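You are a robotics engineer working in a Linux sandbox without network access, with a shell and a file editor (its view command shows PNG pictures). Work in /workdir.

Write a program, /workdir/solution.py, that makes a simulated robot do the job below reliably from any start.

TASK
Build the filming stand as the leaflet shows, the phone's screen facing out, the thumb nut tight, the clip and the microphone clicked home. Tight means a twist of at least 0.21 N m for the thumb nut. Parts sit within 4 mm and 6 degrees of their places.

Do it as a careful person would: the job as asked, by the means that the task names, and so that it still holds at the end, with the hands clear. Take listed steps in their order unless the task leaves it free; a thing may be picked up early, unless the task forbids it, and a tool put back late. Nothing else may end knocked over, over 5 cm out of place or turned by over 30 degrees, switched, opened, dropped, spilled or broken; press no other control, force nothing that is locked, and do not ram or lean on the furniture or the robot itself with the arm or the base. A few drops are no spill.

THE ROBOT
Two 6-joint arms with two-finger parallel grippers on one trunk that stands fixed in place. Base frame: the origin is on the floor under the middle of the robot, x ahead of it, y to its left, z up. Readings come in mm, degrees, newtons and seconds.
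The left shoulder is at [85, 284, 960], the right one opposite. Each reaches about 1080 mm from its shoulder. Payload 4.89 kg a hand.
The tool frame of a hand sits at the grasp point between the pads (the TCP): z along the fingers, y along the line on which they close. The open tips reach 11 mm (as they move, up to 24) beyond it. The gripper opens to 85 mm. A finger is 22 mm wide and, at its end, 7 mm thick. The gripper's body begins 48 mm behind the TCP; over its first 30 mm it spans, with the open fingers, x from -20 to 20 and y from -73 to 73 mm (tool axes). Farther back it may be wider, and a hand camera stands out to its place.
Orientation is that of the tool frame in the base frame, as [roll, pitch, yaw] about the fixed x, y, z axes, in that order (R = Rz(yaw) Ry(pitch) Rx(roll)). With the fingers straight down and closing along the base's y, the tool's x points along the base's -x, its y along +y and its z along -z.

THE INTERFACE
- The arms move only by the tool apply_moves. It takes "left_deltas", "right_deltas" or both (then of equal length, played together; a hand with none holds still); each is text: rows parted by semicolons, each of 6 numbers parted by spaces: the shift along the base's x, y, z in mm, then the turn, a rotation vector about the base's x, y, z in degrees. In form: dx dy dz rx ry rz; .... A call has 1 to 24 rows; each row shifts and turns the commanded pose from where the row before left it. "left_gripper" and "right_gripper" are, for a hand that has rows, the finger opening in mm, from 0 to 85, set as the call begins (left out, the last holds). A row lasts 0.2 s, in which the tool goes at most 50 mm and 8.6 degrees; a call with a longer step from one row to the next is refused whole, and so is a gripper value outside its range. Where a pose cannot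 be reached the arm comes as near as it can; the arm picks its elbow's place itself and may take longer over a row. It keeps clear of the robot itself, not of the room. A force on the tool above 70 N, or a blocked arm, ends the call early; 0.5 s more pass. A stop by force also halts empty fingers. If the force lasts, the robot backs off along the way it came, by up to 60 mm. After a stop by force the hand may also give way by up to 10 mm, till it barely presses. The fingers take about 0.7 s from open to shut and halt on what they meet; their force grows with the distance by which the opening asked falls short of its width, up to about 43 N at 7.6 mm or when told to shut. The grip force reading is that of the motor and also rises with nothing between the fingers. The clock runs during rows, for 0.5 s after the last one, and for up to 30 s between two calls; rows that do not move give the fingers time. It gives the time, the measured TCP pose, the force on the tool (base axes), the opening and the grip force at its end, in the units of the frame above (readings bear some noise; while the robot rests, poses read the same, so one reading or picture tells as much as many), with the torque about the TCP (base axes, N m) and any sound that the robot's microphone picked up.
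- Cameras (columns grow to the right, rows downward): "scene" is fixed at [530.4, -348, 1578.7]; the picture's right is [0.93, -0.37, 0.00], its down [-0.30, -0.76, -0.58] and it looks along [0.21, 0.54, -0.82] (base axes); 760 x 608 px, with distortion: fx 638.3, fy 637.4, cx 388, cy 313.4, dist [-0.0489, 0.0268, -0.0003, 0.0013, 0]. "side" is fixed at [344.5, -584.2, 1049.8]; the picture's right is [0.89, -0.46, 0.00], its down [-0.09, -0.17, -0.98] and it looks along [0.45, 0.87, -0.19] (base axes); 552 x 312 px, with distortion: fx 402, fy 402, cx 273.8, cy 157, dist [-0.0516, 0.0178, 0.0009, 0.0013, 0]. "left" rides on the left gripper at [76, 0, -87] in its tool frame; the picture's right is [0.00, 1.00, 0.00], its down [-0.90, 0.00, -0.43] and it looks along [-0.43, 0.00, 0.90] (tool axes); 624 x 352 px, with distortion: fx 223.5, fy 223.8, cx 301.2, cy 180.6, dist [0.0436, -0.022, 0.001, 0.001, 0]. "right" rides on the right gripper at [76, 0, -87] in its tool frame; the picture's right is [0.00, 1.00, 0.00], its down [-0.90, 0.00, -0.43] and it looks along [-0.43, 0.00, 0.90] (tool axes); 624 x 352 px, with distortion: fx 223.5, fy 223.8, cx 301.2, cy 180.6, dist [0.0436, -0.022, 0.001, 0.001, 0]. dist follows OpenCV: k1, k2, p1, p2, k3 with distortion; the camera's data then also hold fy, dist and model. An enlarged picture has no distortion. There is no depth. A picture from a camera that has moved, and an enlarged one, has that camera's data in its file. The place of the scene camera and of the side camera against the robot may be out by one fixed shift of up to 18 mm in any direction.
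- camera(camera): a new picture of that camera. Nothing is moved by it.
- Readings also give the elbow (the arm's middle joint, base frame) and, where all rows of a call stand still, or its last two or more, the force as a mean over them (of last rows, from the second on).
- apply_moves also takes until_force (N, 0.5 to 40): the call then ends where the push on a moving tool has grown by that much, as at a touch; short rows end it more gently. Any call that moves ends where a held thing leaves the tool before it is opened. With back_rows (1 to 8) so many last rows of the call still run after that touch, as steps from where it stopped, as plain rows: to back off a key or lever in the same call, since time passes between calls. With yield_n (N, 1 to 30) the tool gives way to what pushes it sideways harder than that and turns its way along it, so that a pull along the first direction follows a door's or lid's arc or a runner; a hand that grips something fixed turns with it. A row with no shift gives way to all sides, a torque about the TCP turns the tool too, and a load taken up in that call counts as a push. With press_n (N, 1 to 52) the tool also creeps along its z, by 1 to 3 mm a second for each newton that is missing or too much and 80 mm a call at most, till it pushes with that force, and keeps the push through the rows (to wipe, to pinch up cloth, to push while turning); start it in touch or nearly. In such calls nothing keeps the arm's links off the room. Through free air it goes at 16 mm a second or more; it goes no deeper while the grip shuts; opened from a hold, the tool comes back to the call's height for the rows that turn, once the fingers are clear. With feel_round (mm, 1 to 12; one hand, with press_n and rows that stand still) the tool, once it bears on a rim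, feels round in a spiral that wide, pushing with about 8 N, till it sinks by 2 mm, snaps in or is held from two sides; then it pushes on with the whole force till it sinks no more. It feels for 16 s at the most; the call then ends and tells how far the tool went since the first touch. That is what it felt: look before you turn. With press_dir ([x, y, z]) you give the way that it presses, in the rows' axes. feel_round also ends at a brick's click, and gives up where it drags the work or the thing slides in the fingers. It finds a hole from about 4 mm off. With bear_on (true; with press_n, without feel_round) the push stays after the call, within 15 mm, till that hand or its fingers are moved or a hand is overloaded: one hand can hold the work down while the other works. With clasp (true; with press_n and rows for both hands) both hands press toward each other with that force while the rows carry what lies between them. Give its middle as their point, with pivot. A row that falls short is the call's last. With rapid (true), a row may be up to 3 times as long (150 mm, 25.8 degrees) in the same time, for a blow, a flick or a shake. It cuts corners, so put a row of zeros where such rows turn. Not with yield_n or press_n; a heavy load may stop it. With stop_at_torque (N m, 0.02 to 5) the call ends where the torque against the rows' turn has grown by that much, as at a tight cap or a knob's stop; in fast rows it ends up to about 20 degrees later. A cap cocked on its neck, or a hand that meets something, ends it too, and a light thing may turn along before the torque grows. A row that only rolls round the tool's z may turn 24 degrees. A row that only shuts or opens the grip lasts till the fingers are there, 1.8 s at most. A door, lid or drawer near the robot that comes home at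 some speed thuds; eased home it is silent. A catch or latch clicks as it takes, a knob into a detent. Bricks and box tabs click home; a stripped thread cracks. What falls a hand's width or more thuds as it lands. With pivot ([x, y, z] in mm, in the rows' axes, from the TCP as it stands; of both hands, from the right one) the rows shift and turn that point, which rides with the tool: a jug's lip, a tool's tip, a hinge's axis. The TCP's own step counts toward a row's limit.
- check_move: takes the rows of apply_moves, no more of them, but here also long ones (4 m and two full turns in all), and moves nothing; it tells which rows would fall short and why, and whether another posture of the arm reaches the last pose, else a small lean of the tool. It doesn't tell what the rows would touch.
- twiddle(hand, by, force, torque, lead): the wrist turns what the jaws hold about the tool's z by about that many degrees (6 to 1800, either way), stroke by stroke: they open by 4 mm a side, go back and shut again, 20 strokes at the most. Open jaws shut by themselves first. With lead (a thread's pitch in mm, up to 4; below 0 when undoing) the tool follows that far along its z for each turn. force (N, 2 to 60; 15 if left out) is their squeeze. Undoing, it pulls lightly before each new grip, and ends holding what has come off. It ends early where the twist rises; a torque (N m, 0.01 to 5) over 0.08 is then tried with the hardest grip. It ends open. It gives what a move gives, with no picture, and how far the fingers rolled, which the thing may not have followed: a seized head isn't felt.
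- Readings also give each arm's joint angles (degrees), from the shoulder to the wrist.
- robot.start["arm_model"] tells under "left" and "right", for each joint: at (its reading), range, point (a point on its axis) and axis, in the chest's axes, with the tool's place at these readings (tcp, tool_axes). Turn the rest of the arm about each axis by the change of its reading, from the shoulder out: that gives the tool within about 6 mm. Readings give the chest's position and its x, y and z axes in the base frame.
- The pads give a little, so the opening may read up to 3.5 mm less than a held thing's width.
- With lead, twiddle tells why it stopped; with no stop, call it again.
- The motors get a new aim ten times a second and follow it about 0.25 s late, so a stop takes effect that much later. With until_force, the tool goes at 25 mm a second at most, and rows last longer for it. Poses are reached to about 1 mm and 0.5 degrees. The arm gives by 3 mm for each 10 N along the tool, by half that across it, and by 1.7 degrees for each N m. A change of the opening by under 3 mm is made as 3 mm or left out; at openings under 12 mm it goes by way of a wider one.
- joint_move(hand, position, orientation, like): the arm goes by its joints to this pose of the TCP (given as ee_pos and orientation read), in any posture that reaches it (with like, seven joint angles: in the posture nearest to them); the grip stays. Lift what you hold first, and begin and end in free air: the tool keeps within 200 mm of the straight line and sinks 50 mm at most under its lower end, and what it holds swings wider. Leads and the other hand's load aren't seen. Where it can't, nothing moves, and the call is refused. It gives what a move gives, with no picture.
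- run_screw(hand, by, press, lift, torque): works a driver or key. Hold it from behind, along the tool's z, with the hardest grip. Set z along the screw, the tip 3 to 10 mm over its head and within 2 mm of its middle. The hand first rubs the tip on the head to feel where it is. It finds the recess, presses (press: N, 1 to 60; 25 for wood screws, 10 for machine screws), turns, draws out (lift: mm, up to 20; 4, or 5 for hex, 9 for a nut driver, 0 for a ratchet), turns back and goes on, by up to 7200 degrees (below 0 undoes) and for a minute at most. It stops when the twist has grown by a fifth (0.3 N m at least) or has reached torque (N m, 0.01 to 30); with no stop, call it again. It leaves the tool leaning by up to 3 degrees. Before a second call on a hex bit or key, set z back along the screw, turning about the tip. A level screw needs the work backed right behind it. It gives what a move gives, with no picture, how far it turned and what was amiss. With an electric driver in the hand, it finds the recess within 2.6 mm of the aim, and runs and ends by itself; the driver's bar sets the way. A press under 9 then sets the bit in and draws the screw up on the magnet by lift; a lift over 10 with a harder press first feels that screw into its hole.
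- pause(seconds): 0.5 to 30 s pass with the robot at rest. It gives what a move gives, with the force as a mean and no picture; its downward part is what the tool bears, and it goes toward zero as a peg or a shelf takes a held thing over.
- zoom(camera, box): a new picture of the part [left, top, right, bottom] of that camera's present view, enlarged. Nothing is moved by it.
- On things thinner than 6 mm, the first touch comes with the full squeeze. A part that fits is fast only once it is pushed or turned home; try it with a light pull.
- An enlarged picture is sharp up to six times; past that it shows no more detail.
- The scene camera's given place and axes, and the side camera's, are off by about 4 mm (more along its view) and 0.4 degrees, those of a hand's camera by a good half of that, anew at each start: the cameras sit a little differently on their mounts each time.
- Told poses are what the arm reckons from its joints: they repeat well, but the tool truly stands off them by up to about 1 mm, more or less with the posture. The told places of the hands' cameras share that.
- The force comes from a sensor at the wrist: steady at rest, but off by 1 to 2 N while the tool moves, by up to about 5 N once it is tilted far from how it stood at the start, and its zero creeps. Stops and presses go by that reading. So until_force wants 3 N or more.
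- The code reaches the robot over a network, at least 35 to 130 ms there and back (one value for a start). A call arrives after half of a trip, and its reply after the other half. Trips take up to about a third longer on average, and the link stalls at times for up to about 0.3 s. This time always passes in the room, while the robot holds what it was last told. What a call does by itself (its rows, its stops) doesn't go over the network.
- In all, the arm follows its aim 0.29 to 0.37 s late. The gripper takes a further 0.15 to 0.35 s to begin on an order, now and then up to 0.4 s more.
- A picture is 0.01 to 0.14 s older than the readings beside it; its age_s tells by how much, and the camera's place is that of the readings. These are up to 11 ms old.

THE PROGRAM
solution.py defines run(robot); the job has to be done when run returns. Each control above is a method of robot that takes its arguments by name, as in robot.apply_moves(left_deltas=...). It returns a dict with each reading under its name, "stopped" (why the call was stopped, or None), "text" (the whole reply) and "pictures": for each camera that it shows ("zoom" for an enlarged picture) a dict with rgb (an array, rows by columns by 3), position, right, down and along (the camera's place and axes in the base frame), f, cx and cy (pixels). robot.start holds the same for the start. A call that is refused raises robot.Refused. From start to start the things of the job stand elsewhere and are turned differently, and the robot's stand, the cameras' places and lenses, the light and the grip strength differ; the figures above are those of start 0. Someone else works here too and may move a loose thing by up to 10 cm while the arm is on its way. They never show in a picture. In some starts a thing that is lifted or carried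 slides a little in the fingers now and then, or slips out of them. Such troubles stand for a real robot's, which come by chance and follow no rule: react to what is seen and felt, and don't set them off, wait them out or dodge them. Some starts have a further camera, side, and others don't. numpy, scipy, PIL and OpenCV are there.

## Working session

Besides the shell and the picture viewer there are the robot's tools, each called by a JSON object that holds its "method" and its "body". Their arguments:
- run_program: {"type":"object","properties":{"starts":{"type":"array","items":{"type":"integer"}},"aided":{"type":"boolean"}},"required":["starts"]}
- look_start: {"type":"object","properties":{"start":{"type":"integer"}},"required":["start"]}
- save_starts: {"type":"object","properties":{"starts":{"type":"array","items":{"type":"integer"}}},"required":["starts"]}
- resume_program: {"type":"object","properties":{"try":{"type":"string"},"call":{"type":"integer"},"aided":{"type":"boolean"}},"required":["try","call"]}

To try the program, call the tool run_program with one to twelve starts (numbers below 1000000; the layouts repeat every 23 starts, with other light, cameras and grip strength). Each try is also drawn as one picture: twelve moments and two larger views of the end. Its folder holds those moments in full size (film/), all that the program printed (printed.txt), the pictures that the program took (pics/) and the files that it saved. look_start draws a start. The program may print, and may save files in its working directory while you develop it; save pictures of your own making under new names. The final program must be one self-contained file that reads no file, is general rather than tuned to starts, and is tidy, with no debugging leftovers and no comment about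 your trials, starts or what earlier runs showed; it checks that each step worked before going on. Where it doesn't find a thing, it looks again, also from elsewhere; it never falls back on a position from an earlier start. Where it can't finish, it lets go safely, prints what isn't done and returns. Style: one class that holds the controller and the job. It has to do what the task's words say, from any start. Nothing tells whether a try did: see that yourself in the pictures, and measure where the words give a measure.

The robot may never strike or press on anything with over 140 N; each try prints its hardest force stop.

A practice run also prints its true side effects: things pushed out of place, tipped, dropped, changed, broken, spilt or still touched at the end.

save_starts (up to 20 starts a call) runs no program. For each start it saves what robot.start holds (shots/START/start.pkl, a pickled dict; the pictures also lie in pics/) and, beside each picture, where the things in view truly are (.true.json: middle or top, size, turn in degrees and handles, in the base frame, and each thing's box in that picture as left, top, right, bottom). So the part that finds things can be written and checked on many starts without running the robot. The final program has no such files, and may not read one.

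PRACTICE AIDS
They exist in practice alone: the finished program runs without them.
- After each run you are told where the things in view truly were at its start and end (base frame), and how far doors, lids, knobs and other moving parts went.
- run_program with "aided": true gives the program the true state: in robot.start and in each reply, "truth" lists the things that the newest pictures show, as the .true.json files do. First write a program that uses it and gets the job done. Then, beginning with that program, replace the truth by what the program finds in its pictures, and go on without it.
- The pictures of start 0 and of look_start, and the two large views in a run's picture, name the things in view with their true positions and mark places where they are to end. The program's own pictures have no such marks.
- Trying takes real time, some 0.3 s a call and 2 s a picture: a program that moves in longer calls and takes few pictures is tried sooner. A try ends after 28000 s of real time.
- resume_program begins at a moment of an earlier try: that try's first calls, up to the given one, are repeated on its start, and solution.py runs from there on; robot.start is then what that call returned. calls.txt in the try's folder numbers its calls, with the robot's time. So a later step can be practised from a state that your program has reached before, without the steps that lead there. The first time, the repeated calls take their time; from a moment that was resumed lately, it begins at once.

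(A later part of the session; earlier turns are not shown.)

```bash
cd /workdir; cat src/h_grip.py; cat dev/hooks.py dev/vis.py dev/make.py dev/ed.py dev/odd.sh dev/st.py
```

```text
# ---------------------------------------------------------------- choosing grips

# The leaflet's steps: what each part goes on, its place there and how deep the two engage.
SEATS = {
    'bank': ('base', shift(0, -36, 16), 17.5), 'pole': ('base', shift(0, 30, 16), 55),
    'bar': ('pole', shift(0, -24.6, 119.9), 24), 'nut': ('bar', shift(0, 24.6, 11.9), 13),
    'cradle': ('bar', shift(0, -23.4, 11.9), 16), 'phone': ('cradle', shift(0, 0, 23.4), 24),
    'clip': ('cradle', shift(0, 4, 94.5), 14), 'light': ('bar', shift(114, 25.2, 11.9), 16),
    'battery': ('light', shift(0, 14.1, 21.1), 23), 'filter': ('light', shift(0, -20.1, 21.1), 52),
    'mic': ('bar', shift(-114, 24.6, 11.9), 22), 'foam': ('mic', shift(0, 0, 54), 30)}
# How far over its place a part leaves the fingers: the nut rests on its thread, the filter slides home.
LET_GO = dict.fromkeys(SEATS, 0.0) | {'nut': 7.4, 'filter': 7.0}
# Where parts are gripped: point, closing axis, width, how far the fingertips go past the point, cost.
GRIP_SITES = {
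    'base': [((0, 30, 52), 'y', 14.7, 14, 0)],
    'bank': [((0, 0, 44), 'y', 21.7, 12, 0), ((22, 0, 44), 'y', 21.7, 12, 0.3), ((-22, 0, 44), 'y', 21.7, 12, 0.3),
             ((0, 0, 30), 'z', 60, 9, 1)],
    'pole': [((0, 0, 100), 'y', 24, 10, 0), ((0, 0, 100), 'x', 31.9, 10, 0.1)],
    'bar': [((0, -5, 6), 'x', 32, 4.5, 0), ((32, 24.6, 6), 'y', 29.7, 4.5, 0.5), ((-32, 24.6, 6), 'y', 29.7, 4.5, 0.5)],
    'nut': [((0, 0, 11), 'y', 31.7, 6, 0)],
    'cradle': [((0, 9.5, 80), 'y', 7.7, 10, 0), ((0, 9.5, 70), 'x', 31.5, 3, 0.6)],
    'phone': [((31, 0, 54), 'y', 7.4, 12, 0), ((-31, 0, 54), 'y', 7.4, 12, 0), ((0, 0, 35.3), 'z', 70.7, 2.5, 1)],
    'clip': [((0, 3, 8), 'x', 27.8, 5.5, 0), ((0, 0, 7), 'y', 26.9, 5, 0.3)],
    'light': [((0, -8.55, 60), 'y', 18.4, 10, 0), ((0, -0.7, 9), 'x', 50, 6, 1), ((0, -7, 58), 'x', 71.7, 0, 1)],
    'battery': [((0, 3, 44), 'x', 38, 11, 0), ((0, 0, 40), 'x', 38, 8, 0.2), ((0, 0, 40), 'y', 19.6, 10, 0.2)],
    'filter': [((0, 0, 55), 'y', 2.7, 8, 0), ((0, 0, 42), 'x', 64.2, 0.5, 1)],
    'mic': [((0, 0, 42), 'y', 18, 9, 0)],
    'foam': [((0, 0, 20), 'y', 36, 8, 0)]}
JAW_AXES = {'x': turn('z', 90), 'y': np.eye(4), 'z': turn('x', 90)}
MOST_LEAN = 92.0
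LIFT = 45.0


def opening_for(width, skew=0.0):
    return min(width + 16 + 0.7 * abs(skew), 85.0)


def grips_for(name):
    """All tool poses, in a part's frame, in which the open hand fits round it."""
    shape, rows = SHAPES[name], []
    for point, axis, width, depth, cost in GRIP_SITES[name]:
        balls = hand_balls(opening_for(width))
        for angle, flip in product(range(-180, 180, 15), (0, 180)):
            slant = np.radians(abs((angle + 45) % 90 - 45))
            past = (depth - 11 * np.sin(slant)) / np.cos(slant)
            pose = (shift(*point) @ JAW_AXES[axis] @ turn('y', angle) @ DOWN @ turn('z', flip)
                    @ shift(z=past - tip_reach(width)))
            corners = place(inverse(pose), shape.corners)
            back = np.clip(tip_reach(width) - corners[:, 2].min(), 20, 55) + 25
            approach = pose @ shift(z=-np.linspace(0, back, 8))
            if clearance(place(approach, balls[:, :3]), balls[:, 3], [(shape, np.eye(4))]).min() > 1.5:
                rows.append((pose, width, back, cost + 0.5 * np.sin(slant), np.vstack([balls, hand_balls(width)])))
    return SimpleNamespace(**dict(zip(('pose', 'width', 'back', 'cost', 'balls'), map(np.array, zip(*rows)))))


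def twins(name):
    """The turns about its own axis that leave a part as it is."""
    return turn('z', np.arange(0, 360, PERIODS[name] or 15))


def part_balls(name):
    """Balls along the edges of a part."""
    points = SHAPES[name].point
    return np.c_[points[spread_out(points, 40)], np.full(40, 3.0)]


GRIPS = {name: grips_for(name) for name in GRIP_SITES}
PART_BALLS = {name: part_balls(name) for name in GRIP_SITES}


def key_poses(tools, back, rise):
    """The grip's pose twice, then poses on the way back and on the way up; even ones are gripping."""
    return np.stack([tools, tools, shift(z=rise / 2) @ tools, tools @ shift(z=-back / 2),
                     shift(z=rise) @ tools, tools @ shift(z=-back)], -3)


def standing(things):
    """Those things that reach up from the table, as against the table and what is below it."""
    return [(shape, pose) for shape, pose in things if place(pose, shape.middle)[2] > TABLE_HEIGHT]


def grip_options(name, pose, rise, things=None, most_lean=MOST_LEAN, skews=(0,)):
    """Per hand and grip, the best way to handle a part at a pose: cost, tool pose in the part's frame, skew.

    A skewed hand leans sideways and tips the part into line as it closes.
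    Without things, only the arm's range and the table top are regarded.
    """
    grips, count = GRIPS[name], len(twins(name))
    square = np.tile(twins(name)[:, None] @ grips.pose, (len(skews), 1, 1, 1))
    skews = np.repeat(skews, count)
    local = square @ (shift(z=12) @ turn('x', skews) @ shift(z=-12))[:, None]
    tools = pose @ local
    leaning, sloping = 180 - lean(tools), np.abs(square[..., :3, 1] @ pose[2, :3])
    way, index = np.nonzero((leaning < most_lean) & (sloping < 0.3))
    tools, balls = tools[way, index], grips.balls[index]
    lowest = ((balls[..., :3] * tools[:, None, 2, :3]).sum(-1) - balls[..., 3]).min(1) + tools[:, 2, 3]
    way, index, tools = (array[lowest > TABLE_HEIGHT + 0.8] for array in (way, index, tools))
    basic = grips.cost[index] + 0.6 * (leaning[way, index] / 45) ** 2 + 3 * sloping[way, index] + np.abs(skews[way]) / 12
    poses = key_poses(tools, grips.back[index], rise)
    costs = np.full((2, *local.shape[:2]), np.inf)
    for h, hand in enumerate(HANDS):
        joints = joints_for(hand, poses if things else poses[:, 3:])
        total = basic + strain(joints).max(1)
        for width, skew in product(np.unique(grips.width), np.unique(skews)) if things else ():
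            some = np.isfinite(total) & (grips.width[index] == width) & (skews[way] == skew)
            shut, wide = hand_balls(width), hand_balls(opening_for(width, skew))
            gaps = np.minimum(arm_gap(hand, joints[some, ::2], shut, standing(things)),
                              arm_gap(hand, joints[some, 1::2], wide, standing(things))).min(1)
            clear = (gaps > 1) & (arm_gap(hand, joints[some, 1], wide, [*things, (SHAPES[name], pose)]) > 0.5)
            total[some] += np.where(clear, 2 * np.exp((1 - gaps) / 3), np.inf)
        costs[h, way, index] = total
    best = costs.argmin(1)
    return SimpleNamespace(cost=costs.min(1), grip=local[best, np.arange(len(grips.pose))], skew=skews[best])


def pick_options(name, pose, things):
    """The ways to pick a part up; skewed ones are regarded only where square ones are hard."""
    options = grip_options(name, pose, LIFT, things)
    if options.cost.min() > 2.5 and name not in SLOT_PARTS:
        return grip_options(name, pose, LIFT, things, skews=(0, -10, 10, -20, 20, -30, 30))
    return options


def seat_options(name, seat, things=None):
    """The ways to mount a part; the nut has to be turned from straight above."""
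    return grip_options(name, seat @ shift(z=LET_GO[name]), SEATS[name][2] + 20 - LET_GO[name], things,
                        5 if name == 'nut' else MOST_LEAN)


def plan_move(name, hand, index, taking, leaving, spot=None):
    """A move of a part, by one hand and grip, to a spot on the table or else to its seat."""
    width = GRIPS[name].width[index]
    return SimpleNamespace(
        name=name, hand=HANDS[hand], index=index, width=width, opening=opening_for(width, taking.skew[hand, index]),
        back=GRIPS[name].back[index], take=taking.grip[hand, index], leave=leaving.grip[hand, index], spot=spot,
        outdated=False)


def pressing_pose(name, pose, grip):
    """The pose of the shut hand, turned as for a grip, whose fingertips rest on top of a part."""
    middle, boxes = np.array(GRIP_SITES[name][0][0][:2]), SHAPES[name].boxes
    top = (boxes[:, 2] + boxes[:, 5])[(np.abs(boxes[:, :2] - middle) < boxes[:, 3:5] + 5).all(1)].max()
    rotation, balls = (pose @ grip)[:3, :3], hand_balls(0)
    tips = balls[balls[:, 2] > 15]
    undersides = tips[:, :3] @ rotation.T - tips[:, 3:] * [0, 0, 1]
    lowest = undersides[undersides[:, 2] < undersides[:, 2].min() + 1].mean(0)
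    return frame(rotation, place(pose, np.r_[middle, top]) - lowest)


def room_at(poses, points, table, things):
    """Per pose, how far some points of a part are from the table's edges and from what stands on it."""
    points = place(poses, points)
    to_edge = SHAPES['table'].half[:2] - np.abs(place(inverse(table), points.reshape(-1, 3))[:, :2])
    return np.minimum(to_edge.reshape(len(poses), -1).min(1), clearance(points, 0.0, standing(things), 40.0))


def free_spots(name, table, things, upright, count=120):
    """Poses in which a part can be put down on the table with room round it."""
    chance, spots = np.random.default_rng(0), []
    for resting in RESTING[name]:
        if lean(resting) < 10 or not (upright or name in SLOT_PARTS):
            middle = place(resting, SHAPES[name].middle) * [1, 1, 0]
            x, y, yaw = chance.uniform((-600, -320, 0), (400, 100, 360), (15 * count, 3)).T
            poses = table @ shift(x, y) @ turn('z', yaw) @ shift(*-middle) @ resting
            spots += list(poses[room_at(poses, PART_BALLS[name][:, :3], table, things) > 30][:count])
    return spots


def base_sites(base, table, fixed, loose):
    """Poses for the base near the one it has: the effort of each move, and the loose parts in its way."""
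    steps = np.r_[-200:-49:20, -40:41:10, 60:201:20]
    x, y, yaw = np.array(list(product(steps, steps, (0, -12, 12, -25, 25, -50, 50, -90, 90, 180))), float).T
    sites = shift(x, y) @ base @ turn('z', yaw)
    efforts = np.hypot(x, y) / 60 + np.abs(yaw) / 50 + 2 * ((np.hypot(x, y) > 45) | (np.abs(yaw) > 25))
    plate = grid(np.linspace(-72, 72, 9), np.linspace(-55, 55, 7), 8).reshape(-1, 3)
    free = room_at(sites, plate, table, fixed) > 17
    sites, efforts, names = sites[free], efforts[free], np.array(list(loose))
    blocked = np.array([room_at(sites, plate, table, [(SHAPES[name], loose[name])]) < 17 for name in names]).T
    efforts += 2.5 * blocked.sum(1)
    return [(sites[i], efforts[i], names[blocked[i]].tolist()) for i in np.argsort(efforts)]


def joint_points(name, pose, target, height=60):
    """Points on the lower end of a part, both where it is and where it is going."""
    points = PART_BALLS[name][:, :3]
    return place(np.array([pose, target]), points[points[:, 2] < height]).reshape(-1, 3)


def cheapest_route(costs, goals):
    """The moves (state reached, hand, grip) that lead from state 0 to the best end.

    costs: per state, hand and grip; goals: per state, the cost of ending there.
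    """
    flat, values, moves = costs.reshape(len(costs), -1), [goals], []
    for _ in range(3):
        arriving = flat + values[-1][:, None]
        leaving = flat + arriving.min(0) + 2.5
        moves.append((leaving.argmin(1), arriving.argmin(0)))
        values.append(np.minimum(leaving.min(1), goals))
    route, state = [], 0
    for (grip, target), value in zip(moves[::-1], values[::-1]):
        if value[state] < goals[state]:
            route.append((target[grip[state]], *np.unravel_index(grip[state], costs.shape[1:])))
            state = route[-1][0]
    return route


# ================================================================ development hooks
import pickle, time, os, traceback, inspect
np.set_printoptions(precision=1, suppress=True, linewidth=200)
SHORT = {'filming stand base': 'base', 'power bank': 'bank', 'stand pole': 'pole', 'cross bar': 'bar', 'thumb nut': 'nut',
         'phone cradle': 'cradle', 'phone': 'phone', 'phone clip': 'clip', 'video light': 'light', 'light battery': 'battery',
         'warm filter': 'filter', 'microphone': 'mic', 'foam windscreen': 'foam'}
LOG = open('log.txt', 'w'); T0 = time.time(); G = SimpleNamespace(depth=0, n=0, b=None, pic=0)
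def log(*a): print('%4d %4.0f %4.0f ' % (G.n, time.time() - T0, G.b.reading['time']) + ' ' * G.depth + ' '.join(map(str, a)), file=LOG, flush=True)
class Spy:
    def __init__(s, r): s.r = r; s.start = r.start; s.truth = {}; s.Refused = r.Refused
    def __getattr__(s, k):
        def f(**a):
            o = getattr(s.r, k)(**a); G.n += 1
            for t in o.get('truth') or []: s.truth[SHORT.get(t['name'], t['name'])] = dict(t, call=G.n)
            keep = [l for l in o['text'].split('\n') if l and not l.startswith(('left_', 'right_', 'time', 'chest', 'truth', 'right joints', 'left joints', 'hardest', 'stops so', 'stopped'))]
            if k != 'zoom' and o['stopped']: keep.append(o['stopped'].replace('the force on the tool changed by as much as was asked', 'touch'))
            if keep and k != 'zoom': log('>>', k, inspect.stack()[3].function, ' | '.join(keep)[:300])
            return o
        return f
def draw(view, name, pose, im, col, err):
    shape = SHAPES[name]; pose = view.camera @ inverse(view.camera @ err) @ pose
    P = place(pose, shape.point[visible(shape, place(inverse(pose), view.camera[:3, 3]))])
    for u in project(view, P[unblocked(P, view.camera[:3, 3], without(view.things, name)) & in_sight(view, P)])[0].clip(-1e4, 1e4):
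        cv2.circle(im, tuple((u * 16).astype(int)), 11, col, -1, cv2.LINE_AA, 4)
def slim(v): return dict(source=v.source, rgb=v.rgb, camera=v.camera, f=v.f, centre=v.centre, cover=v.cover.clip(0, 6e4).astype(np.uint16), things=dict(v.things), white=v.white)
def error(name, pose, age=5):
    t = G.b.robot.truth.get(name)
    if not t or t['call'] < G.n - age: return ''
    d = place(pose, SHAPES[name].middle) - t['centre']; per = PERIODS[name] or 1e-9
    return 'err %s yaw %.1f tilt %.1f/%s' % (d, (heading(pose) - t['yaw'] + per / 2) % per - per / 2, lean(pose), t['tilt'])
_fit = fit
def fit(guesses, mounts=None, reach=2.5):
    errors = _fit(guesses, mounts, reach)
    who = inspect.stack()[1].function
    if who in ('locate', 'gauge', 'offset'):
        G.pic += 1; ims = []; views = []
        for item in guesses:
            old = (G.b.known()[item.name] if item.name in G.b.known() else item.first)
            log('fit%d' % G.pic, item.name, ''.join(v.source[0] for v in item.views), 'sup %.2f/%d' % (item.support, item.seen), to_twist(inverse(item.pivot) @ item.pose @ inverse(old) @ item.pivot), 'RIVAL' * (not np.allclose(old, item.first, atol=1e-3)), error(item.name, item.pose))
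            views += [v for v in item.views if not any(v is w for w in views)]
        for v in views:
            im = (255 * (v.rgb / 255.) ** 0.75).astype(np.uint8)
            for item, col in zip(guesses, ((0, 255, 0), (255, 0, 255))):
                if any(v is w for w in item.views): draw(v, item.name, item.pose, im, col, errors[v.source])
            ims.append(cv2.resize(im, (624, 352)) if im.shape[0] < 400 else cv2.resize(im, (440, 352)))
        if ims: cv2.imwrite('fit%03d.jpg' % G.pic, np.hstack(ims)[..., ::-1])
        pickle.dump(dict(views=[slim(v) for v in views], mounts=mounts, reach=reach, truth=dict(G.b.robot.truth),
                         guesses=[dict(name=g.name, pose=g.first, spread=g.spread, pivot=g.pivot, views=[[v is w for w in views].index(True) for v in g.views]) for g in guesses]), open('fit%03d.pkl' % G.pic, 'wb'))
    return errors
_search = StandBuilder.search
def search(self, name, views, *a, **k):
    pose, score = _search(self, name, views, *a, **k); who = inspect.stack()[1].function
    if who == 'look_for':
        G.pic += 1; log('search%d' % G.pic, name, '%.2f' % score, '' if pose is None else (pose[:3, 3], error(name, pose, 30)), self.robot.truth.get(name, {}).get('centre'))
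        pickle.dump(dict(views=[slim(v) for v in views], name=name, a=a, k=k, truth=dict(self.robot.truth), table=self.table, things=self.things), open('search%03d.pkl' % G.pic, 'wb'))
    if who == 'displaced' and pose is not None:
        e = evidence(name, np.array([self.things[name], pose]), views, 3.0)[0]
        log('check', name, 'old %.2f new %.2f merit %.2f d %.0f' % (*e, score, np.linalg.norm(place(pose, SHAPES[name].middle) - place(self.things[name], SHAPES[name].middle))))
    if who == 'take_stock': G.scores = getattr(G, 'scores', {}) | {name: score}
    return pose, score
StandBuilder.search = search
_stock = StandBuilder.take_stock
def take_stock(self, views):
    pickle.dump(dict(views=[slim(v) for v in views], table=self.table, truth=dict(self.robot.truth)), open('survey.pkl', 'wb'))
    _stock(self, views); log('stock', ' '.join('%s %.2f' % kv for kv in G.scores.items()))
    for n, p in self.things.items():
        t = self.robot.truth.get(n)
        if t and n != 'leaflet' and np.linalg.norm(place(p, SHAPES[n].middle) - t['centre']) > 4: log('WRONG', n, error(n, p, 99))
StandBuilder.take_stock = take_stock
def brief(x):
    if isinstance(x, SimpleNamespace) and hasattr(x, 'take'): return '<%s %s #%d %s>' % (x.name, x.hand, x.index, 'seat' if x.spot is None else x.spot[:2, 3])
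    if isinstance(x, np.ndarray): return str(x[:3, 3] if x.shape == (4, 4) else x if x.size < 7 else '..')
    if isinstance(x, (list, tuple)): return '[%d]' % len(x) if len(x) > 2 or not all(np.isscalar(v) or isinstance(v, np.ndarray) for v in x) else ' '.join(map(brief, x))
    if isinstance(x, dict): return '{}'
    return '%.2f' % x if isinstance(x, float) else str(x)
def wrap(name, mode):
    inner = getattr(StandBuilder, name)
    def outer(self, *a, **k):
        if name == 'bring' and not k:
            pickle.dump({k: v for k, v in self.__dict__.items() if k not in ('robot', 'reading')}, open('state_%s_%d.pkl' % (a[0], G.n), 'wb'))
        before = mode == 1 and not k.get('early')
        if before: log(name, *map(brief, a))
        G.depth += before
        try: r = inner(self, *a, **k)
        finally: G.depth -= before
        hand = self.held.hand if self.held else None
        extra = 'F %s w %.1f/%.0f' % (self.force(hand) - self.free, self.width(hand), self.reading[hand + '_finger_force']) if hand and name in ('lower', 'pick_up') else ''
        bad = r is not None and isinstance(r, (bool, np.bool_)) and not r
        if mode == 0 or bad or extra: log('FAIL' * bad, name, *([] if before or name == 'lower' else map(brief, a[:1])), '->', brief(r), extra)
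        return r
    setattr(StandBuilder, name, outer)
for _n in ('carry', 'put_down', 'put_back', 'look_for', 'move_base', 'face_phone', 'press_down', 'tighten_again', 'bring'): wrap(_n, 1)
for _n in ('lower', 'tighten', 'offset', 'choose_site'): wrap(_n, 0)
for _n in ('pick_up', 'put_on', 'park', 'go_and_watch', 'locate', 'reach', 'travel', 'can_leave', 'come_over', 'insert', 'secure', 'gauge'): wrap(_n, 2)
_ease = StandBuilder.ease
def ease(self, hand):
    f = self.force(hand) - self.free
    if np.linalg.norm(f) > 4: log('ease', f, 'h %.1f' % self.height_over(self.seat_of(self.held.name)) if self.held and self.held.name in SEATS else '')
    _ease(self, hand)
StandBuilder.ease = ease
def verdict(b):
    T = b.robot.truth; out = []
    if 'base' not in T: return
    base = shift(*T['base']['centre'][:2], TABLE_HEIGHT) @ turn('z', T['base']['yaw']); P = {'base': base}
    for n, (p, s, _) in SEATS.items():
        P[n] = P[p] @ s
        if n in T: out.append('%s %.0f' % (n, np.linalg.norm(place(P[n], SHAPES[n].middle) - T[n]['centre'])))
    log('VERDICT', ' '.join(out))
def run(robot):
    b = G.b = StandBuilder.__new__(StandBuilder); spy = Spy(robot)
    try:
        if RESUME:
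            b.__init__(spy); b.__dict__.update(pickle.load(open(RESUME, 'rb'))); b.reading = robot.pause(seconds=0.5); G.n = int(RESUME[:-4].split('_')[-1]) + 1
            for name in SEATS:
                if name not in b.mounted:
                    b.bring(name)
                    if name == UNTIL: break
        else:
            b.__init__(spy); b.run()
        if spy.truth: b.view('scene', [(0, 0, 1, 1)]); verdict(b)
    except Exception: traceback.print_exc(file=LOG); print(traceback.format_exc()[-600:])
    print('mounted', len(b.mounted), 'calls', G.n, 'real %.0f' % (time.time() - T0), 'cpu %.0f' % time.process_time()); LOG.close()
import sys; sys.path.insert(0,'/workdir/dev')
import glob, pickle, time, numpy as np, cv2
from u import save, truth, SHORT
from mont import mont
np.set_printoptions(precision=2,suppress=True,linewidth=170)
for _f in sorted(glob.glob('/workdir/src/[a-z]_*.py')):
    exec(compile(open(_f).read(),_f,'exec'))
def told(z): return frame(np.c_[z['right'],z['down'],z['along']],z['position'])
def toolof(z,h=None):
    h=h or z['cam'];r=z['read']
    return frame(Rotation.from_euler('xyz',r[h+'_orientation'],degrees=True).as_matrix(),r[h+'_ee_pos'])
def tpose(t,n=None):
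    if n=='mic' and t['tilt']>45: return shift(*t['centre'])@turn('z',t['yaw'])@turn('y',95)@shift(0,0,-42)
    return shift(*t['centre'][:2],t['foot_top_z'][0])@turn('z',t['yaw'])
def draw(view,name,pose,up=1,im=None,col=(0,255,0),gain=1.0,crop=False,err=np.eye(4)):
    shape=SHAPES[name];pose=view.camera@inverse(view.camera@err)@pose
    if im is None: im=cv2.resize((255*(view.rgb/255.)**gain).astype(np.uint8),None,fx=up,fy=up,interpolation=cv2.INTER_CUBIC)
    i=visible(shape,place(inverse(pose),view.camera[:3,3]))
    P=place(pose,shape.point[i]);keep=unblocked(P,view.camera[:3,3],without(view.things,name))&in_sight(view,P)
    uv=(project(view,P[keep])[0]+0.5)*up-0.5
    for u in uv.clip(-1e4,1e4): cv2.circle(im,tuple((u*16).astype(int)),11,col,-1,cv2.LINE_AA,4)
    if crop and len(uv):
        a=(uv.min(0)-15).clip(0).astype(int);b=(uv.max(0)+15).astype(int);im=im[a[1]:b[1],a[0]:b[0]]
    return im
def pack(ims,W=1900):
    rows=[[]];w=0
    for i in ims:
        if w+i.shape[1]>W and rows[-1]: rows.append([]);w=0
        rows[-1].append(i);w+=i.shape[1]
    H=sum(max(i.shape[0] for i in r) for r in rows);o=np.zeros((H,max(sum(i.shape[1] for i in r) for r in rows),3),np.uint8);y=0
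    for r in rows:
        x=0
        for i in r: o[y:y+i.shape[0],x:x+i.shape[1]]=i;x+=i.shape[1]
        y+=max(i.shape[0] for i in r)
    return o
def slim(v): return dict(source=v.source,rgb=v.rgb,camera=v.camera,f=v.f,centre=v.centre,cover=v.cover.clip(0,6e4).astype(np.uint16),things=v.things)
def fat(d):
    v=make_view(d['source'],dict(rgb=d['rgb'],f=d['f'],cx=d['centre'][0],cy=d['centre'][1]),d['camera'],np.zeros((0,3)),np.zeros(0),d['things']);v.cover=d['cover'].astype(np.float32);return v
def survey_data(s):
    d=pickle.load(open(sorted(glob.glob(f'/workdir/runs/*_start{s}/survey.pkl'))[-1],'rb'))
    for v in d['views']:
        c=v['cover'];c[:22]=0;c[-12:]=0;c[:,:14]=0;c[:,-32:]=0
    return [fat(v) for v in d['views']],d['table'],d['truth']
def load_state(path):
    b=StandBuilder.__new__(StandBuilder);b.__dict__.update(pickle.load(open(glob.glob('/workdir/runs/'+path)[0],'rb')));return b
def load_fit(path):
    d=pickle.load(open(path,'rb'));V=[fat(v) for v in d['views']]
    for v,w in zip(V,d['views']): v.white=w['white']
    d['views']=V;return d
def guesses_of(d): return [guess(g['name'],g['pose'],g['spread'],[d['views'][i] for i in g['views']],g['pivot']) for g in d['guesses']]
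def survey(run):
    d=pickle.load(open(glob.glob(f'/workdir/runs/{run}/survey.pkl')[0],'rb'));s=int(run.split('start')[1])
    b=StandBuilder.__new__(StandBuilder);b.mount_errors=dict.fromkeys(AS_TOLD,np.eye(4));b.whites=dict.fromkeys(AS_TOLD,np.array([180.0,169,150]));b.things={};b.table=d['table'];b.mounted=[];b.clutter=[]
    return b,[fat(v) for v in d['views']],d['truth']
import glob,sys
s=''.join(open(f).read() for f in sorted(glob.glob('/workdir/src/[a-z]_*.py')))
if sys.argv[1]!='final':
    s+='\nRESUME=%r;UNTIL=%r\n'%(sys.argv[2] if len(sys.argv)>2 else None,sys.argv[3] if len(sys.argv)>3 else None)+open('/workdir/dev/hooks.py').read()
open('/workdir/solution.py','w').write(s);compile(s,'s','exec')
def sub(p,*pairs):
    p='/workdir/src/'+p+'.py' if '/' not in p else p
    s=open(p).read()
    for a,b in pairs:
        assert s.count(a)==1,(a,s.count(a)); s=s.replace(a,b)
    open(p,'w').write(s)
#!/bin/bash
# anomalies of runs
for d in "$@"; do for r in runs/$d*; do echo "== $r"; grep -E "FAIL|RIVAL|WRONG|look_for|search|put_back|press_down|again|VERDICT|Error|left the|heard: [^s]|move_base|choose_site -> \[|carry.*\[|sup 0\.[0-3]|blocked|above 70" $r/log.txt | sed -e 's/; the commanded pose.*//' -e 's/apply_moves //' | cut -c1-150; done; done
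import sys,cv2,numpy as np
ims=[]
for a in sys.argv[1:]:
    r,n=a.split(':');ims+=[cv2.imread(f'/workdir/runs/{r}/fit{int(k):03d}.jpg') for k in n.split(',')]
w=max(i.shape[1] for i in ims)
cv2.imwrite('/workdir/dev/o.png',np.vstack([np.pad(x,((0,0),(0,w-x.shape[1]),(0,0))) for x in ims]))
```

```bash
cd /workdir; grep -n "" runs/020_start4/log.txt | sed -n 1,60p | cut -c1-220; echo; grep -n "" runs/020_start9/log.txt | sed -n 14,50p | cut -c1-220
```

```text
1:  33  170   20 stock leaflet 0.69 base 0.71 bar 0.66 rest 0.41 phone 0.52 filter 0.39 bank 0.52 cradle 0.64 battery 0.75 foam 0.78 nut 0.72 clip 0.59 mic 0.64 light 0.61 pole 0.62
2:  33  170   20 face_phone
3:  35  192   54  choose_site -> None 
4:  35  192   54 bring bank
5:  35  192   54  carry <bank left #24 seat>
6:  41  206   68   fit1 bank lrs sup 0.70/424 [ 1.5 -0.4  0.   0.  -0.   0.1]  err [ 1.8 -0.8 -0.5] yaw 0.6 tilt 0.1/0
7:  43  207   68   check bank old 0.74 new 0.74 merit 0.58 d 2
8:  52  218   83    pick_up <bank left #24 seat> -> True F [ 0.1 -0.4 -2.9] w 22.1/44
9:  56  226   88   fit2 bank lrs sup 0.77/313 [ 0.1  0.1 -0.7 -0.3 -0.2  0. ]  err [0.4 0.8 0.3] yaw -0.0 tilt 0.4/0
10:  56  226   88   fit2 base lrs sup 0.65/1170 [ 0.7  0.5  0.5 -0.1  0.   0. ]  err [0.5 0.9 1.8] yaw 0.4 tilt 0.1/0
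11:  61  232   93   fit3 bank lrs sup 0.75/329 [ 0.   0.1 -0.5  0.2  0.   0.1]  err [0.6 1.6 0.4] yaw 0.4 tilt 0.2/0
12:  61  232   93   fit3 base lrsl sup 0.65/1313 [0.2 0.3 0.3 0.1 0.1 0. ]  err [0.7 1.1 2.1] yaw 0.4 tilt 0.1/0
13:  63  237   96   >> apply_moves follow stopped in row 13 (left hand): touch; the commanded pose now lies on the row's line, as far along as the tool got
14:  63  237   99    lower -> 0.13 F [ 0.2 -0.4  2. ] w 22.1/44
15:  68  242  103   fit4 bank lrs sup 0.76/271 [ 0.4 -0.4  0.1 -0.1 -0.1  0. ]  err [-0.   1.4  0.7] yaw -0.6 tilt 0.1/0
16:  68  242  103   fit4 base lrs sup 0.63/1082 [-0.3  0.2 -0.1  0.  -0.1 -0. ]  err [0.4 1.2 2. ] yaw 0.4 tilt 0.0/0
17:  68  242  103    offset bank -> [ 0.7 -0.5  0.2 -0.1  0.   0. ] 
18:  68  242  103 bring pole
19:  68  242  103  carry <pole left #16 seat>
20:  74  250  111   fit5 pole lrs sup 0.63/1005 [-1.1  1.4  0.   0.   0.   0.1]  err [-0.4  2.2  0.1] yaw -0.2 tilt 0.0/0
21:  76  252  111   check pole old 0.61 new 0.65 merit 0.55 d 1
22:  85  262  125   >> apply_moves follow stopped in row 6 (left hand): the held thing left the tool; the commanded pose is now the measured one
23:  85  262  127    pick_up <pole left #16 seat> -> True F [ 0.6 -0.6 -0.7] w 12.0/43
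24:  86  266  131   FAIL come_over <pole left #16 seat> -> False 
25:  86  266  131   FAIL put_on <pole left #16 seat> -> False 
26:  88  269  135   look_for pole [846.  150.6 967.6]
27:  98  284  142    search6 pole 0.40 (array([837.4, 154.7, 757.1]), 'err [ -0.3 -12.1 -11.9] yaw -0.5 tilt 90.8/94') [827.0, 238.0, 768.0]
28: 103  298  152    search7 pole 0.34 (array([ 910.6, -501.4,  760. ]), 'err [  11.6 -742.2   -8.6] yaw -53.1 tilt 90.5/94') [827.0, 238.0, 768.0]
29: 108  312  163    search8 pole 0.40 (array([838.4, 167.9, 751.8]), 'err [ -0.5   0.9 -12.7] yaw 0.4 tilt 87.2/94') [827.0, 238.0, 768.0]
30: 113  326  175    search9 pole 0.36 (array([ 763.5, -314.3,  756.7]), 'err [ -74.4 -623.5  -11.2] yaw -17.7 tilt 89.9/94') [827.0, 238.0, 768.0]
31: 118  340  186    search10 pole 0.40 (array([838.6, 159.3, 753.1]), 'err [  0.7  -7.6 -13.9] yaw -0.3 tilt 89.2/94') [827.0, 238.0, 768.0]
32: 123  355  198    search11 pole 0.39 (array([840.3, 157.4, 756.2]), 'err [  1.6  -9.5 -13.1] yaw 0.3 tilt 91.1/94') [827.0, 238.0, 768.0]
33: 128  369  208    search12 pole 0.33 (array([842. , 150.4, 760.9]), 'err [  2.7 -16.8 -10.1] yaw 0.9 tilt 92.4/94') [827.0, 238.0, 768.0]
34: 131  378  225 VERDICT bank 1 pole 117 bar 208 nut 274 cradle 344 phone 231 clip 279 light 387 battery 305 filter 266 mic 334 foam 379

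14:  68  232  103    lower -> -0.02 F [0.2 0.4 2.9] w 22.0/38
15:  73  236  106   fit4 bank lrs sup 0.77/276 [-0.2  0.1  0.2 -0.1 -0.1 -0.1]  err [-0.2 -1.   0.6] yaw 0.0 tilt 0.1/0
16:  73  236  106   fit4 base lrs sup 0.67/1063 [-0.1  0.4 -0.1  0.  -0.1 -0. ]  err [-0.  -1.   1.9] yaw 0.0 tilt 0.1/0
17:  73  236  106    offset bank -> [-0.1 -0.2  0.3 -0.1 -0.  -0. ] 
18:  73  236  106 bring pole
19:  73  236  106  carry <pole right #23 seat>
20:  79  246  118   fit5 pole rs sup 0.64/648 [ 1.6  1.1  0.  -0.   0.   0.7]  err [1.4 0.9 0.1] yaw -0.1 tilt 0.1/0
21:  81  247  118   check pole old 0.68 new 0.65 merit 0.59 d 1
22:  87  255  130    pick_up <pole right #23 seat> -> True F [ 0.8  0.3 -0.4] w 24.1/39
23:  88  257  130   >> apply_moves follow stopped in row 4 (right hand): the held thing left the tool; the commanded pose is now the measured one
24:  88  257  131   FAIL travel right -> False 
25:  88  257  131   FAIL reach right -> False 
26:  88  257  131   FAIL come_over <pole right #23 seat> -> False 
27:  88  257  131   FAIL put_on <pole right #23 seat> -> False 
28:  90  259  135   look_for pole [1027.  -228.7  997.3]
29: 100  273  142    search6 pole 0.67 (array([1017.3,  -77.7,  761.4]), 'err [-0.8 -1.   1.7] yaw 0.5 tilt 93.7/94') [1085.0, -103.0, 755.0]
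30: 100  273  142  FAIL carry -> False 
31: 104  287  162 VERDICT bank 0 pole 521 bar 255 nut 236 cradle 329 phone 315 clip 261 light 574 battery 200 filter 227 mic 201 foam 289
```

```bash
cd /workdir; cat dev/t13.py dev/t15.py; grep -n "" runs/020_start5/log.txt | tail -40 | cut -c1-200; grep -h -B3 -A6 "left the" runs/019*/log.txt runs/018*/log.txt runs/020_start{3,11,5}/log.txt | cut -c1-200 | head -70
```

```text
from vis import *
import resource
print('import',resource.getrusage(0).ru_maxrss/1e3)
b,V,T=survey('020_start10');print('load',resource.getrusage(0).ru_maxrss/1e3,[v.rgb.shape for v in V])
_s=StandBuilder.search
def s(self,name,*a,**k):
    t=time.time();r=_s(self,name,*a,**k);print(name,'%.2f'%r[1],'%.1fs'%(time.time()-t),resource.getrusage(0).ru_maxrss//1000,end='; ');return r
StandBuilder.search=s
b.take_stock(V);print('end',resource.getrusage(0).ru_maxrss/1e3)
p,sc=b.search('rest',V);print(p[:3,3],heading(p),T['slotted wooden rest'])
ims=[draw(v,'rest',p,up=3 if v.source!='scene' else 2,crop=True) for v in V if in_sight(v,p[None,:3,3]).any()]
cv2.imwrite('o.png',pack(ims,1500)[...,::-1])
from vis import *
import resource
for f in sys.argv[1:]:
    d=load_fit(glob.glob('/workdir/runs/'+f)[0]);b=StandBuilder.__new__(StandBuilder);b.table=d['table'];b.things=d['things'];n=d['name']
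    t=time.time();p,s=b.search(n,d['views'],*d['a'],**d['k']);T=d['truth'][n]
    print(f,n,'%.2f'%s,'err',(place(p,SHAPES[n].middle)-T['centre']).round(1),'lean %.0f/%s'%(lean(p),T['tilt']),'%.0fs'%(time.time()-t),resource.getrusage(0).ru_maxrss//1000)
    ims=[draw(v,n,p,up=2,crop=True) for v in d['views']]
cv2.imwrite('o.png',pack(ims,1500)[...,::-1])
139: 394  872  715   >> apply_moves follow stopped in row 12 (left hand): touch; the commanded pose now lies on the row's line, as far along as the tool got
140: 394  872  718    lower -> -0.02 F [1.4 0.2 2.2] w 72.0/46
141: 399  877  722   fit38 light lrs sup 0.59/1592 [ 0.3  0.9 -0.2 -0.1  0.2 -0.5]  err [0.6 0.6 1.3] yaw 0.1 tilt 0.4/0
142: 399  877  722   fit38 bar lrs sup 0.67/258 [-2.3 -1.5 -0.4 -0.1  0.1 -1.3]  err [0.5 3.2 1.5] yaw -0.7 tilt 0.4/0
143: 399  877  722    offset light -> [ 2.6  2.5  0.2 -0.   0.1  0.8] 
144: 399  877  722 bring battery
145: 399  877  722  carry <battery right #22 seat>
146: 405  887  734   fit39 battery lrs sup 0.91/302 [ 0.8  0.5 -0.   0.  -0.   0.1]  err [1.3 0.9 0.1] yaw -0.5 tilt 0.0/0
147: 407  888  734   check battery old 0.83 new 0.82 merit 0.84 d 1
148: 416  897  747    pick_up <battery right #22 seat> -> True F [ 2.2  0.4 -1.1] w 38.1/46
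149: 420  905  752   fit40 battery lrs sup 0.88/225 [-0.2  0.2 -0.9  0.1  0.3 -0.3]  err [0.3 0.5 1.6] yaw 0.3 tilt 0.5/1
150: 420  905  752   fit40 light lrs sup 0.50/939 [-1.6 -2.2 -0.8  0.  -0.  -1.3] RIVAL err [-0.2  0.3  1. ] yaw 0.1 tilt 0.5/0
151: 425  911  756   fit41 battery lrs sup 0.84/127 [ 0.   0.1  0.2  0.2 -0.5  0.1]  err [0.7 0.4 0.5] yaw 0.2 tilt 1.0/1
152: 425  911  756   fit41 light lrsr sup 0.53/1196 [-0.1  0.   0.1 -0.2  0.1 -0. ]  err [-0.1  0.3  1.1] yaw 0.1 tilt 0.3/0
153: 432  923  763   >> apply_moves follow stopped in row 14 (right hand): touch; the commanded pose now lies on the row's line, as far along as the tool got
154: 432  923  767    lower -> -0.18 F [-0.2  0.5  2.3] w 38.1/46
155: 437  928  770   fit42 battery lrs sup 0.86/131 [-0.   0.   0.5 -0.2  0.4  0.3]  err [0.1 1.4 2. ] yaw 0.3 tilt 0.5/0
156: 437  928  770   fit42 light lrs sup 0.52/986 [-0.3  0.5  0.2  0.1  0.2  0.3]  err [0.4 0.6 2.3] yaw -0.6 tilt 0.5/0
157: 437  928  770    offset battery -> [ 0.3 -0.5  0.3 -0.3  0.1 -0. ] 
158: 437  928  770 bring filter
159: 437  928  770  carry <filter right #29 seat>
160: 443  936  780   fit43 filter lrs sup 0.80/239 [ 1.   0.6  0.   0.  -0.1 -0.1]  err [ 0.6  0.6 -1.3] yaw 0.1 tilt 2.8/3
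161: 445  937  780   check filter old 0.41 new 0.46 merit 0.43 d 7
162: 449  943  788    pick_up <filter right #29 seat> -> True F [-0.6  0.3 -1.4] w 2.9/41
163: 454  956  797   fit44 filter lrs sup 0.87/155 [-2.6  0.2 -3.1  0.1  0.1  0.3] RIVAL err [0.2 0.5 2.5] yaw -0.3 tilt 0.2/0
164: 454  956  797   fit44 light lrs sup 0.59/1044 [ 0.7 -0.3 -0.1  0.3  0.2  0.3]  err [-0.4 -0.3  2.1] yaw -0.7 tilt 0.6/0
165: 458  963  801   fit45 filter lr sup 0.77/159 [ 0.3  0.   0.4  0.2  0.3 -0. ]  err [-0.1 -0.1  2.8] yaw -0.8 tilt 1.0/1
166: 458  963  801   fit45 light lrr sup 0.57/1091 [ 0.2  0.1 -0.1  0.  -0.   0.1]  err [-0.3 -0.4  2.1] yaw -0.6 tilt 0.7/0
167: 460  972  808    lower -> 8.24 F [ 0.2 -0.5  2.5] w 2.9/41
168: 464  980  811   fit46 filter lr sup 0.62/131 [ 2.6  0.9  6.3  1.8 -1.2  0.6] RIVAL err [-1.7 -1.   7.5] yaw -1.0 tilt 2.5/3
169: 464  980  811   fit46 light lr sup 0.50/761 [-0.2  0.9 -0.2  0.   0.2  1.3]  err [-1.4  0.2  1.9] yaw -0.3 tilt 0.8/0
170: 464  980  811    offset filter -> [ 2.8 -0.1  6.5  1.8 -1.5 -0.7] 
171: 464  980  811   press_down <filter right #29 seat>
172: 475 1003  829    ease [-0.4 -2.2 25.2] 
173: 481 1013  834   fit47 filter lr sup 0.56/127 [ 1.4  2.2 -3.2  2.3  0.5  0.5]  err [ 1.4 -0.7 -1.9] yaw -0.1 tilt 3.0/4
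174: 481 1013  834   fit47 light lr sup 0.50/865 [-2.1 -0.1  0.4 -0.3  0.1  0.1]  err [-1.4  2.7  2.4] yaw -0.5 tilt 0.5/1
175: 481 1013  834    offset filter -> [ 3.6  2.3 -3.6  2.6  0.4  0.3] 
176: 481 1013  834   FAIL secure <filter right #29 seat> -> False 
177: 481 1013  834  FAIL carry -> False 
178: 484 1021  843 VERDICT bank 1 pole 0 bar 1 nut 2 cradle 2 phone 2 clip 2 light 1 battery 2 filter 2 mic 261 foam 327
 444  915  776  carry <foam right #24 seat>
 449  922  786   fit49 foam lrs sup 0.73/263 [ 0.9 -0.6 -0.   0.  -0.  -1. ]  err [0.5 0.2 0.6] yaw 0.0 tilt 0.0/0
 451  923  786   check foam old 0.64 new 0.64 merit 0.65 d 0
 459  932  796   >> apply_moves grip stopped in row 4 (right hand): the held thing left the tool; the commanded pose is now the measured one
 461  935  801    pick_up <foam right #24 seat> -> True F [ 4.1 -3.7 -2.2] w 31.9/1
 466  943  808   fit50 foam lrs sup 0.50/172 [-0.2  0.4 -0.6 -0.3  0.7 -0. ]  err [-0.1  0.   0.2] yaw -0.0 tilt 0.3/0
 466  943  808   fit50 mic lrs sup 0.61/429 [ 0.2  0.6 -0.5 -0.1 -0.5 -0.1]  err [ 0.3 -0.3 -0.2] yaw -0.0 tilt 2.9/0
 471  949  812   fit51 foam lrs sup 0.47/160 [ 0.3  0.3  0.1 -0.3 -0.3 -0.1]  err [-1.   0.3 -0.1] yaw -0.0 tilt 0.6/1
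 471  949  812   fit51 mic lrsr sup 0.58/583 [-0.6  0.  -0.2 -0.   0.1  0. ]  err [-0.1  0.2 -0.1] yaw -0.0 tilt 6.4/0
 478  963  820   >> apply_moves follow stopped in row 16 (right hand): touch; the commanded pose now lies on the row's line, as far along as the tool got
--
 418  154  760   fit11 mic lrsr sup 0.59/644 [-0.4 -2.1  0.1 -0.  -0.1  0.1]  err [-0.2  1.1  1.8] yaw -0.0 tilt 0.0/0
 423  165  766   >> apply_moves follow stopped in row 10 (right hand): touch; the commanded pose now lies on the row's line, as far along as the tool got
 423  165  768    lower -> 17.89 F [-1.7 -0.1 -1.4] w 31.6/5
 424  171  768   >> apply_moves follow stopped in row 6 (right hand): the held thing left the tool; the commanded pose is now the measured one
 424  171  770    lower -> 2.69 F [-1.1 -1.4 -0.1] w 31.6/6
 425  176  770   >> apply_moves follow stopped in row 6 (right hand): touch; the commanded pose now lies on the row's line, as far along as the tool got
 425  176  772   FAIL insert <foam right #25 seat> -> False 
 425  176  772   FAIL put_on <foam right #25 seat> -> False 
 430  182  776   fit12 foam lrs sup 0.79/276 [-0.9  0.6 -0.1  0.1  0.2  0.4]  err [ 0.4 -0.1  1.3] yaw 0.0 tilt 0.0/0
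 430  182  776   fit12 mic lrs sup 0.64/230 [-1.3  0.3 -0.   0.1  0.1  0.1]  err [ 0.9 -0.1  0.7] yaw 0.0 tilt 0.0/0
--
 566 1157 1000  carry <foam left #28 seat>
 573 1170 1018   fit56 foam ls sup 0.61/139 [ 0.8 -0.1  0.1 -0.   0.  -2. ]  err [-0.5  0.   0.8] yaw 0.0 tilt 0.0/0
 575 1171 1018   check foam old 0.78 new 0.79 merit 0.74 d 1
 579 1177 1024   >> apply_moves grip stopped in row 4 (left hand): the held thing left the tool; the commanded pose is now the measured one
 581 1180 1029    pick_up <foam left #28 seat> -> True F [ 3.1 -1.  -1. ] w 32.5/0
 585 1190 1035   fit57 foam lrs sup 0.49/139 [-0.5  0.1  0.  -0.6  2.2 -0.5]  err [0.5 1.1 1.1] yaw 0.0 tilt 1.9/1
 585 1190 1035   fit57 mic lrs sup 0.64/374 [-0.5 -0.3 -0.2  0.1 -0.5 -0.1]  err [0.1 0.7 0.8] yaw 0.0 tilt 0.0/0
 590 1199 1040   fit58 foam lrs sup 0.46/137 [-0.4  0.   0.  -0.4  1.2 -0.3]  err [0.6 1.1 1.3] yaw -0.0 tilt 1.4/2
 590 1199 1040   fit58 mic lrsl sup 0.62/417 [-0.3 -0.4 -0.2  0.1 -0.1 -0.2]  err [0.4 0.3 0.6] yaw -0.0 tilt 0.1/0
 593 1212 1047    lower -> -3.71 F [0.2 0.  1.3] w 32.5/1
--
 591 1188 1044  carry <foam left #22 seat>
 598 1205 1065   fit59 foam ls sup 0.78/184 [-0.5  0.9 -0.   0.  -0.  -0.3]  err [-0.7  0.5  0.6] yaw 0.0 tilt 0.0/0
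 600 1207 1065   check foam old 0.73 new 0.74 merit 0.68 d 1
 603 1212 1070   >> apply_moves grip stopped in row 4 (left hand): the held thing left the tool; the commanded pose is now the measured one
 604 1214 1074    pick_up <foam left #22 seat> -> True F [ 1.4 -1.6 -3.4] w 32.0/1
 608 1222 1078   fit60 foam lrs sup 0.56/157 [-0.  -0.2  0.1  0.3 -0.1 -0.1]  err [ 1.  -0.1  0.9] yaw -0.0 tilt 0.5/0
 608 1222 1078   fit60 mic lrs sup 0.62/408 [-2.3 -0.3 -0.7  0.   0.1 -0.2]  err [-0.2  1.1  0.7] yaw 0.0 tilt 0.3/0
 613 1231 1083   fit61 foam lrs sup 0.45/157 [ 0.1 -0.1 -0.1  0.4 -0.4 -0.2]  err [0.7 0.5 0.9] yaw -0.0 tilt 0.8/1
 613 1231 1083   fit61 mic lrsl sup 0.59/564 [ 0.   0.6 -0.3 -0.1 -0.1 -0.3]  err [0.4 1.1 0.4] yaw 0.0 tilt 0.2/0
 615 1246 1089    lower -> -1.83 F [ 0.9 -0.1  3.4] w 32.3/2
```

```bash
cd /workdir; grep -h "pick_up <" runs/019*/log.txt runs/020*/log.txt | grep True | awk '{print $5}' | sort | uniq -c | tr '\n' ' '; echo; grep -h "pick_up <base" runs/0[12]*/log.txt | cut -c1-120; echo; for r in runs/018* runs/019* runs/020*; do grep -A1 -H "heard: snap" $r/log.txt | grep ease | cut -c6-100; done; grep -H "ease.* [2-9][0-9]\.[0-9]\]" runs/019*/log.txt runs/020*/log.txt | cut -c6-90 | head -30
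```

```text
      9 <bank       7 <bar       4 <base      13 <battery       6 <clip      10 <cradle       6 <filter       5 <foam       6 <light       5 <mic      13 <nut       6 <phone       9 <pole 
  45  157   74    pick_up <base left #13 [769.2  90.6]> -> True F [ -0.5   0.4 -20.6] w 14.8/43
  49  224   96    pick_up <base left #11 [824.6  84.6]> -> True F [  0.1   0.9 -19.8] w 15.3/40
  49  230   93    pick_up <base left #12 [816.9  53.6]> -> True F [ -0.3   0.7 -20.6] w 14.8/46
  46  206   76    pick_up <base left #12 [838.5  81.8]> -> True F [ -0.1  -0.1 -20. ] w 14.7/47

018_start7/log.txt- 390  117  724   ease [ 5.1 -3.1 16.4] h -1.3
019_start0/log.txt- 341  731  653   ease [ 0.   0.  18.6] h 0.0
019_start0/log.txt- 499  979  872   ease [ 1.3 -6.6 24.7] h -2.4
019_start1/log.txt- 299  654  578   ease [-0.4  0.8 19.2] h 0.4
019_start1/log.txt- 474  952  818    ease [11.  -6.5 34.5] 
019_start2/log.txt- 266  623  537   ease [-3.  -0.1 23.9] h 0.5
019_start2/log.txt- 437  904  771   ease [-0.6  5.3 19.3] h -1.6
020_start11/log.txt- 323  801  655   ease [-1.2 -0.3 28.3] h 0.3
020_start11/log.txt- 584 1176 1038   ease [-0.6  6.6 20. ] h -1.9
020_start3/log.txt- 391  886  745   ease [ 1.  -1.3 33.6] h -0.4
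020_start3/log.txt- 559 1146  993   ease [-0.9 -3.7 17.2] h -1.5
020_start5/log.txt- 352  811  662   ease [-2.   0.7 18.3] h 0.2
019_start0/log.txt: 499  979  872   ease [ 1.3 -6.6 24.7] h -2.4
019_start1/log.txt: 451  908  789   ease [ 8.3 -5.9 26.7] h -6.1
019_start1/log.txt: 474  952  818    ease [11.  -6.5 34.5] 
019_start2/log.txt: 266  623  537   ease [-3.  -0.1 23.9] h 0.5
020_start11/log.txt: 323  801  655   ease [-1.2 -0.3 28.3] h 0.3
020_start3/log.txt: 391  886  745   ease [ 1.  -1.3 33.6] h -0.4
020_start5/log.txt: 475 1003  829    ease [-0.4 -2.2 25.2] 
```

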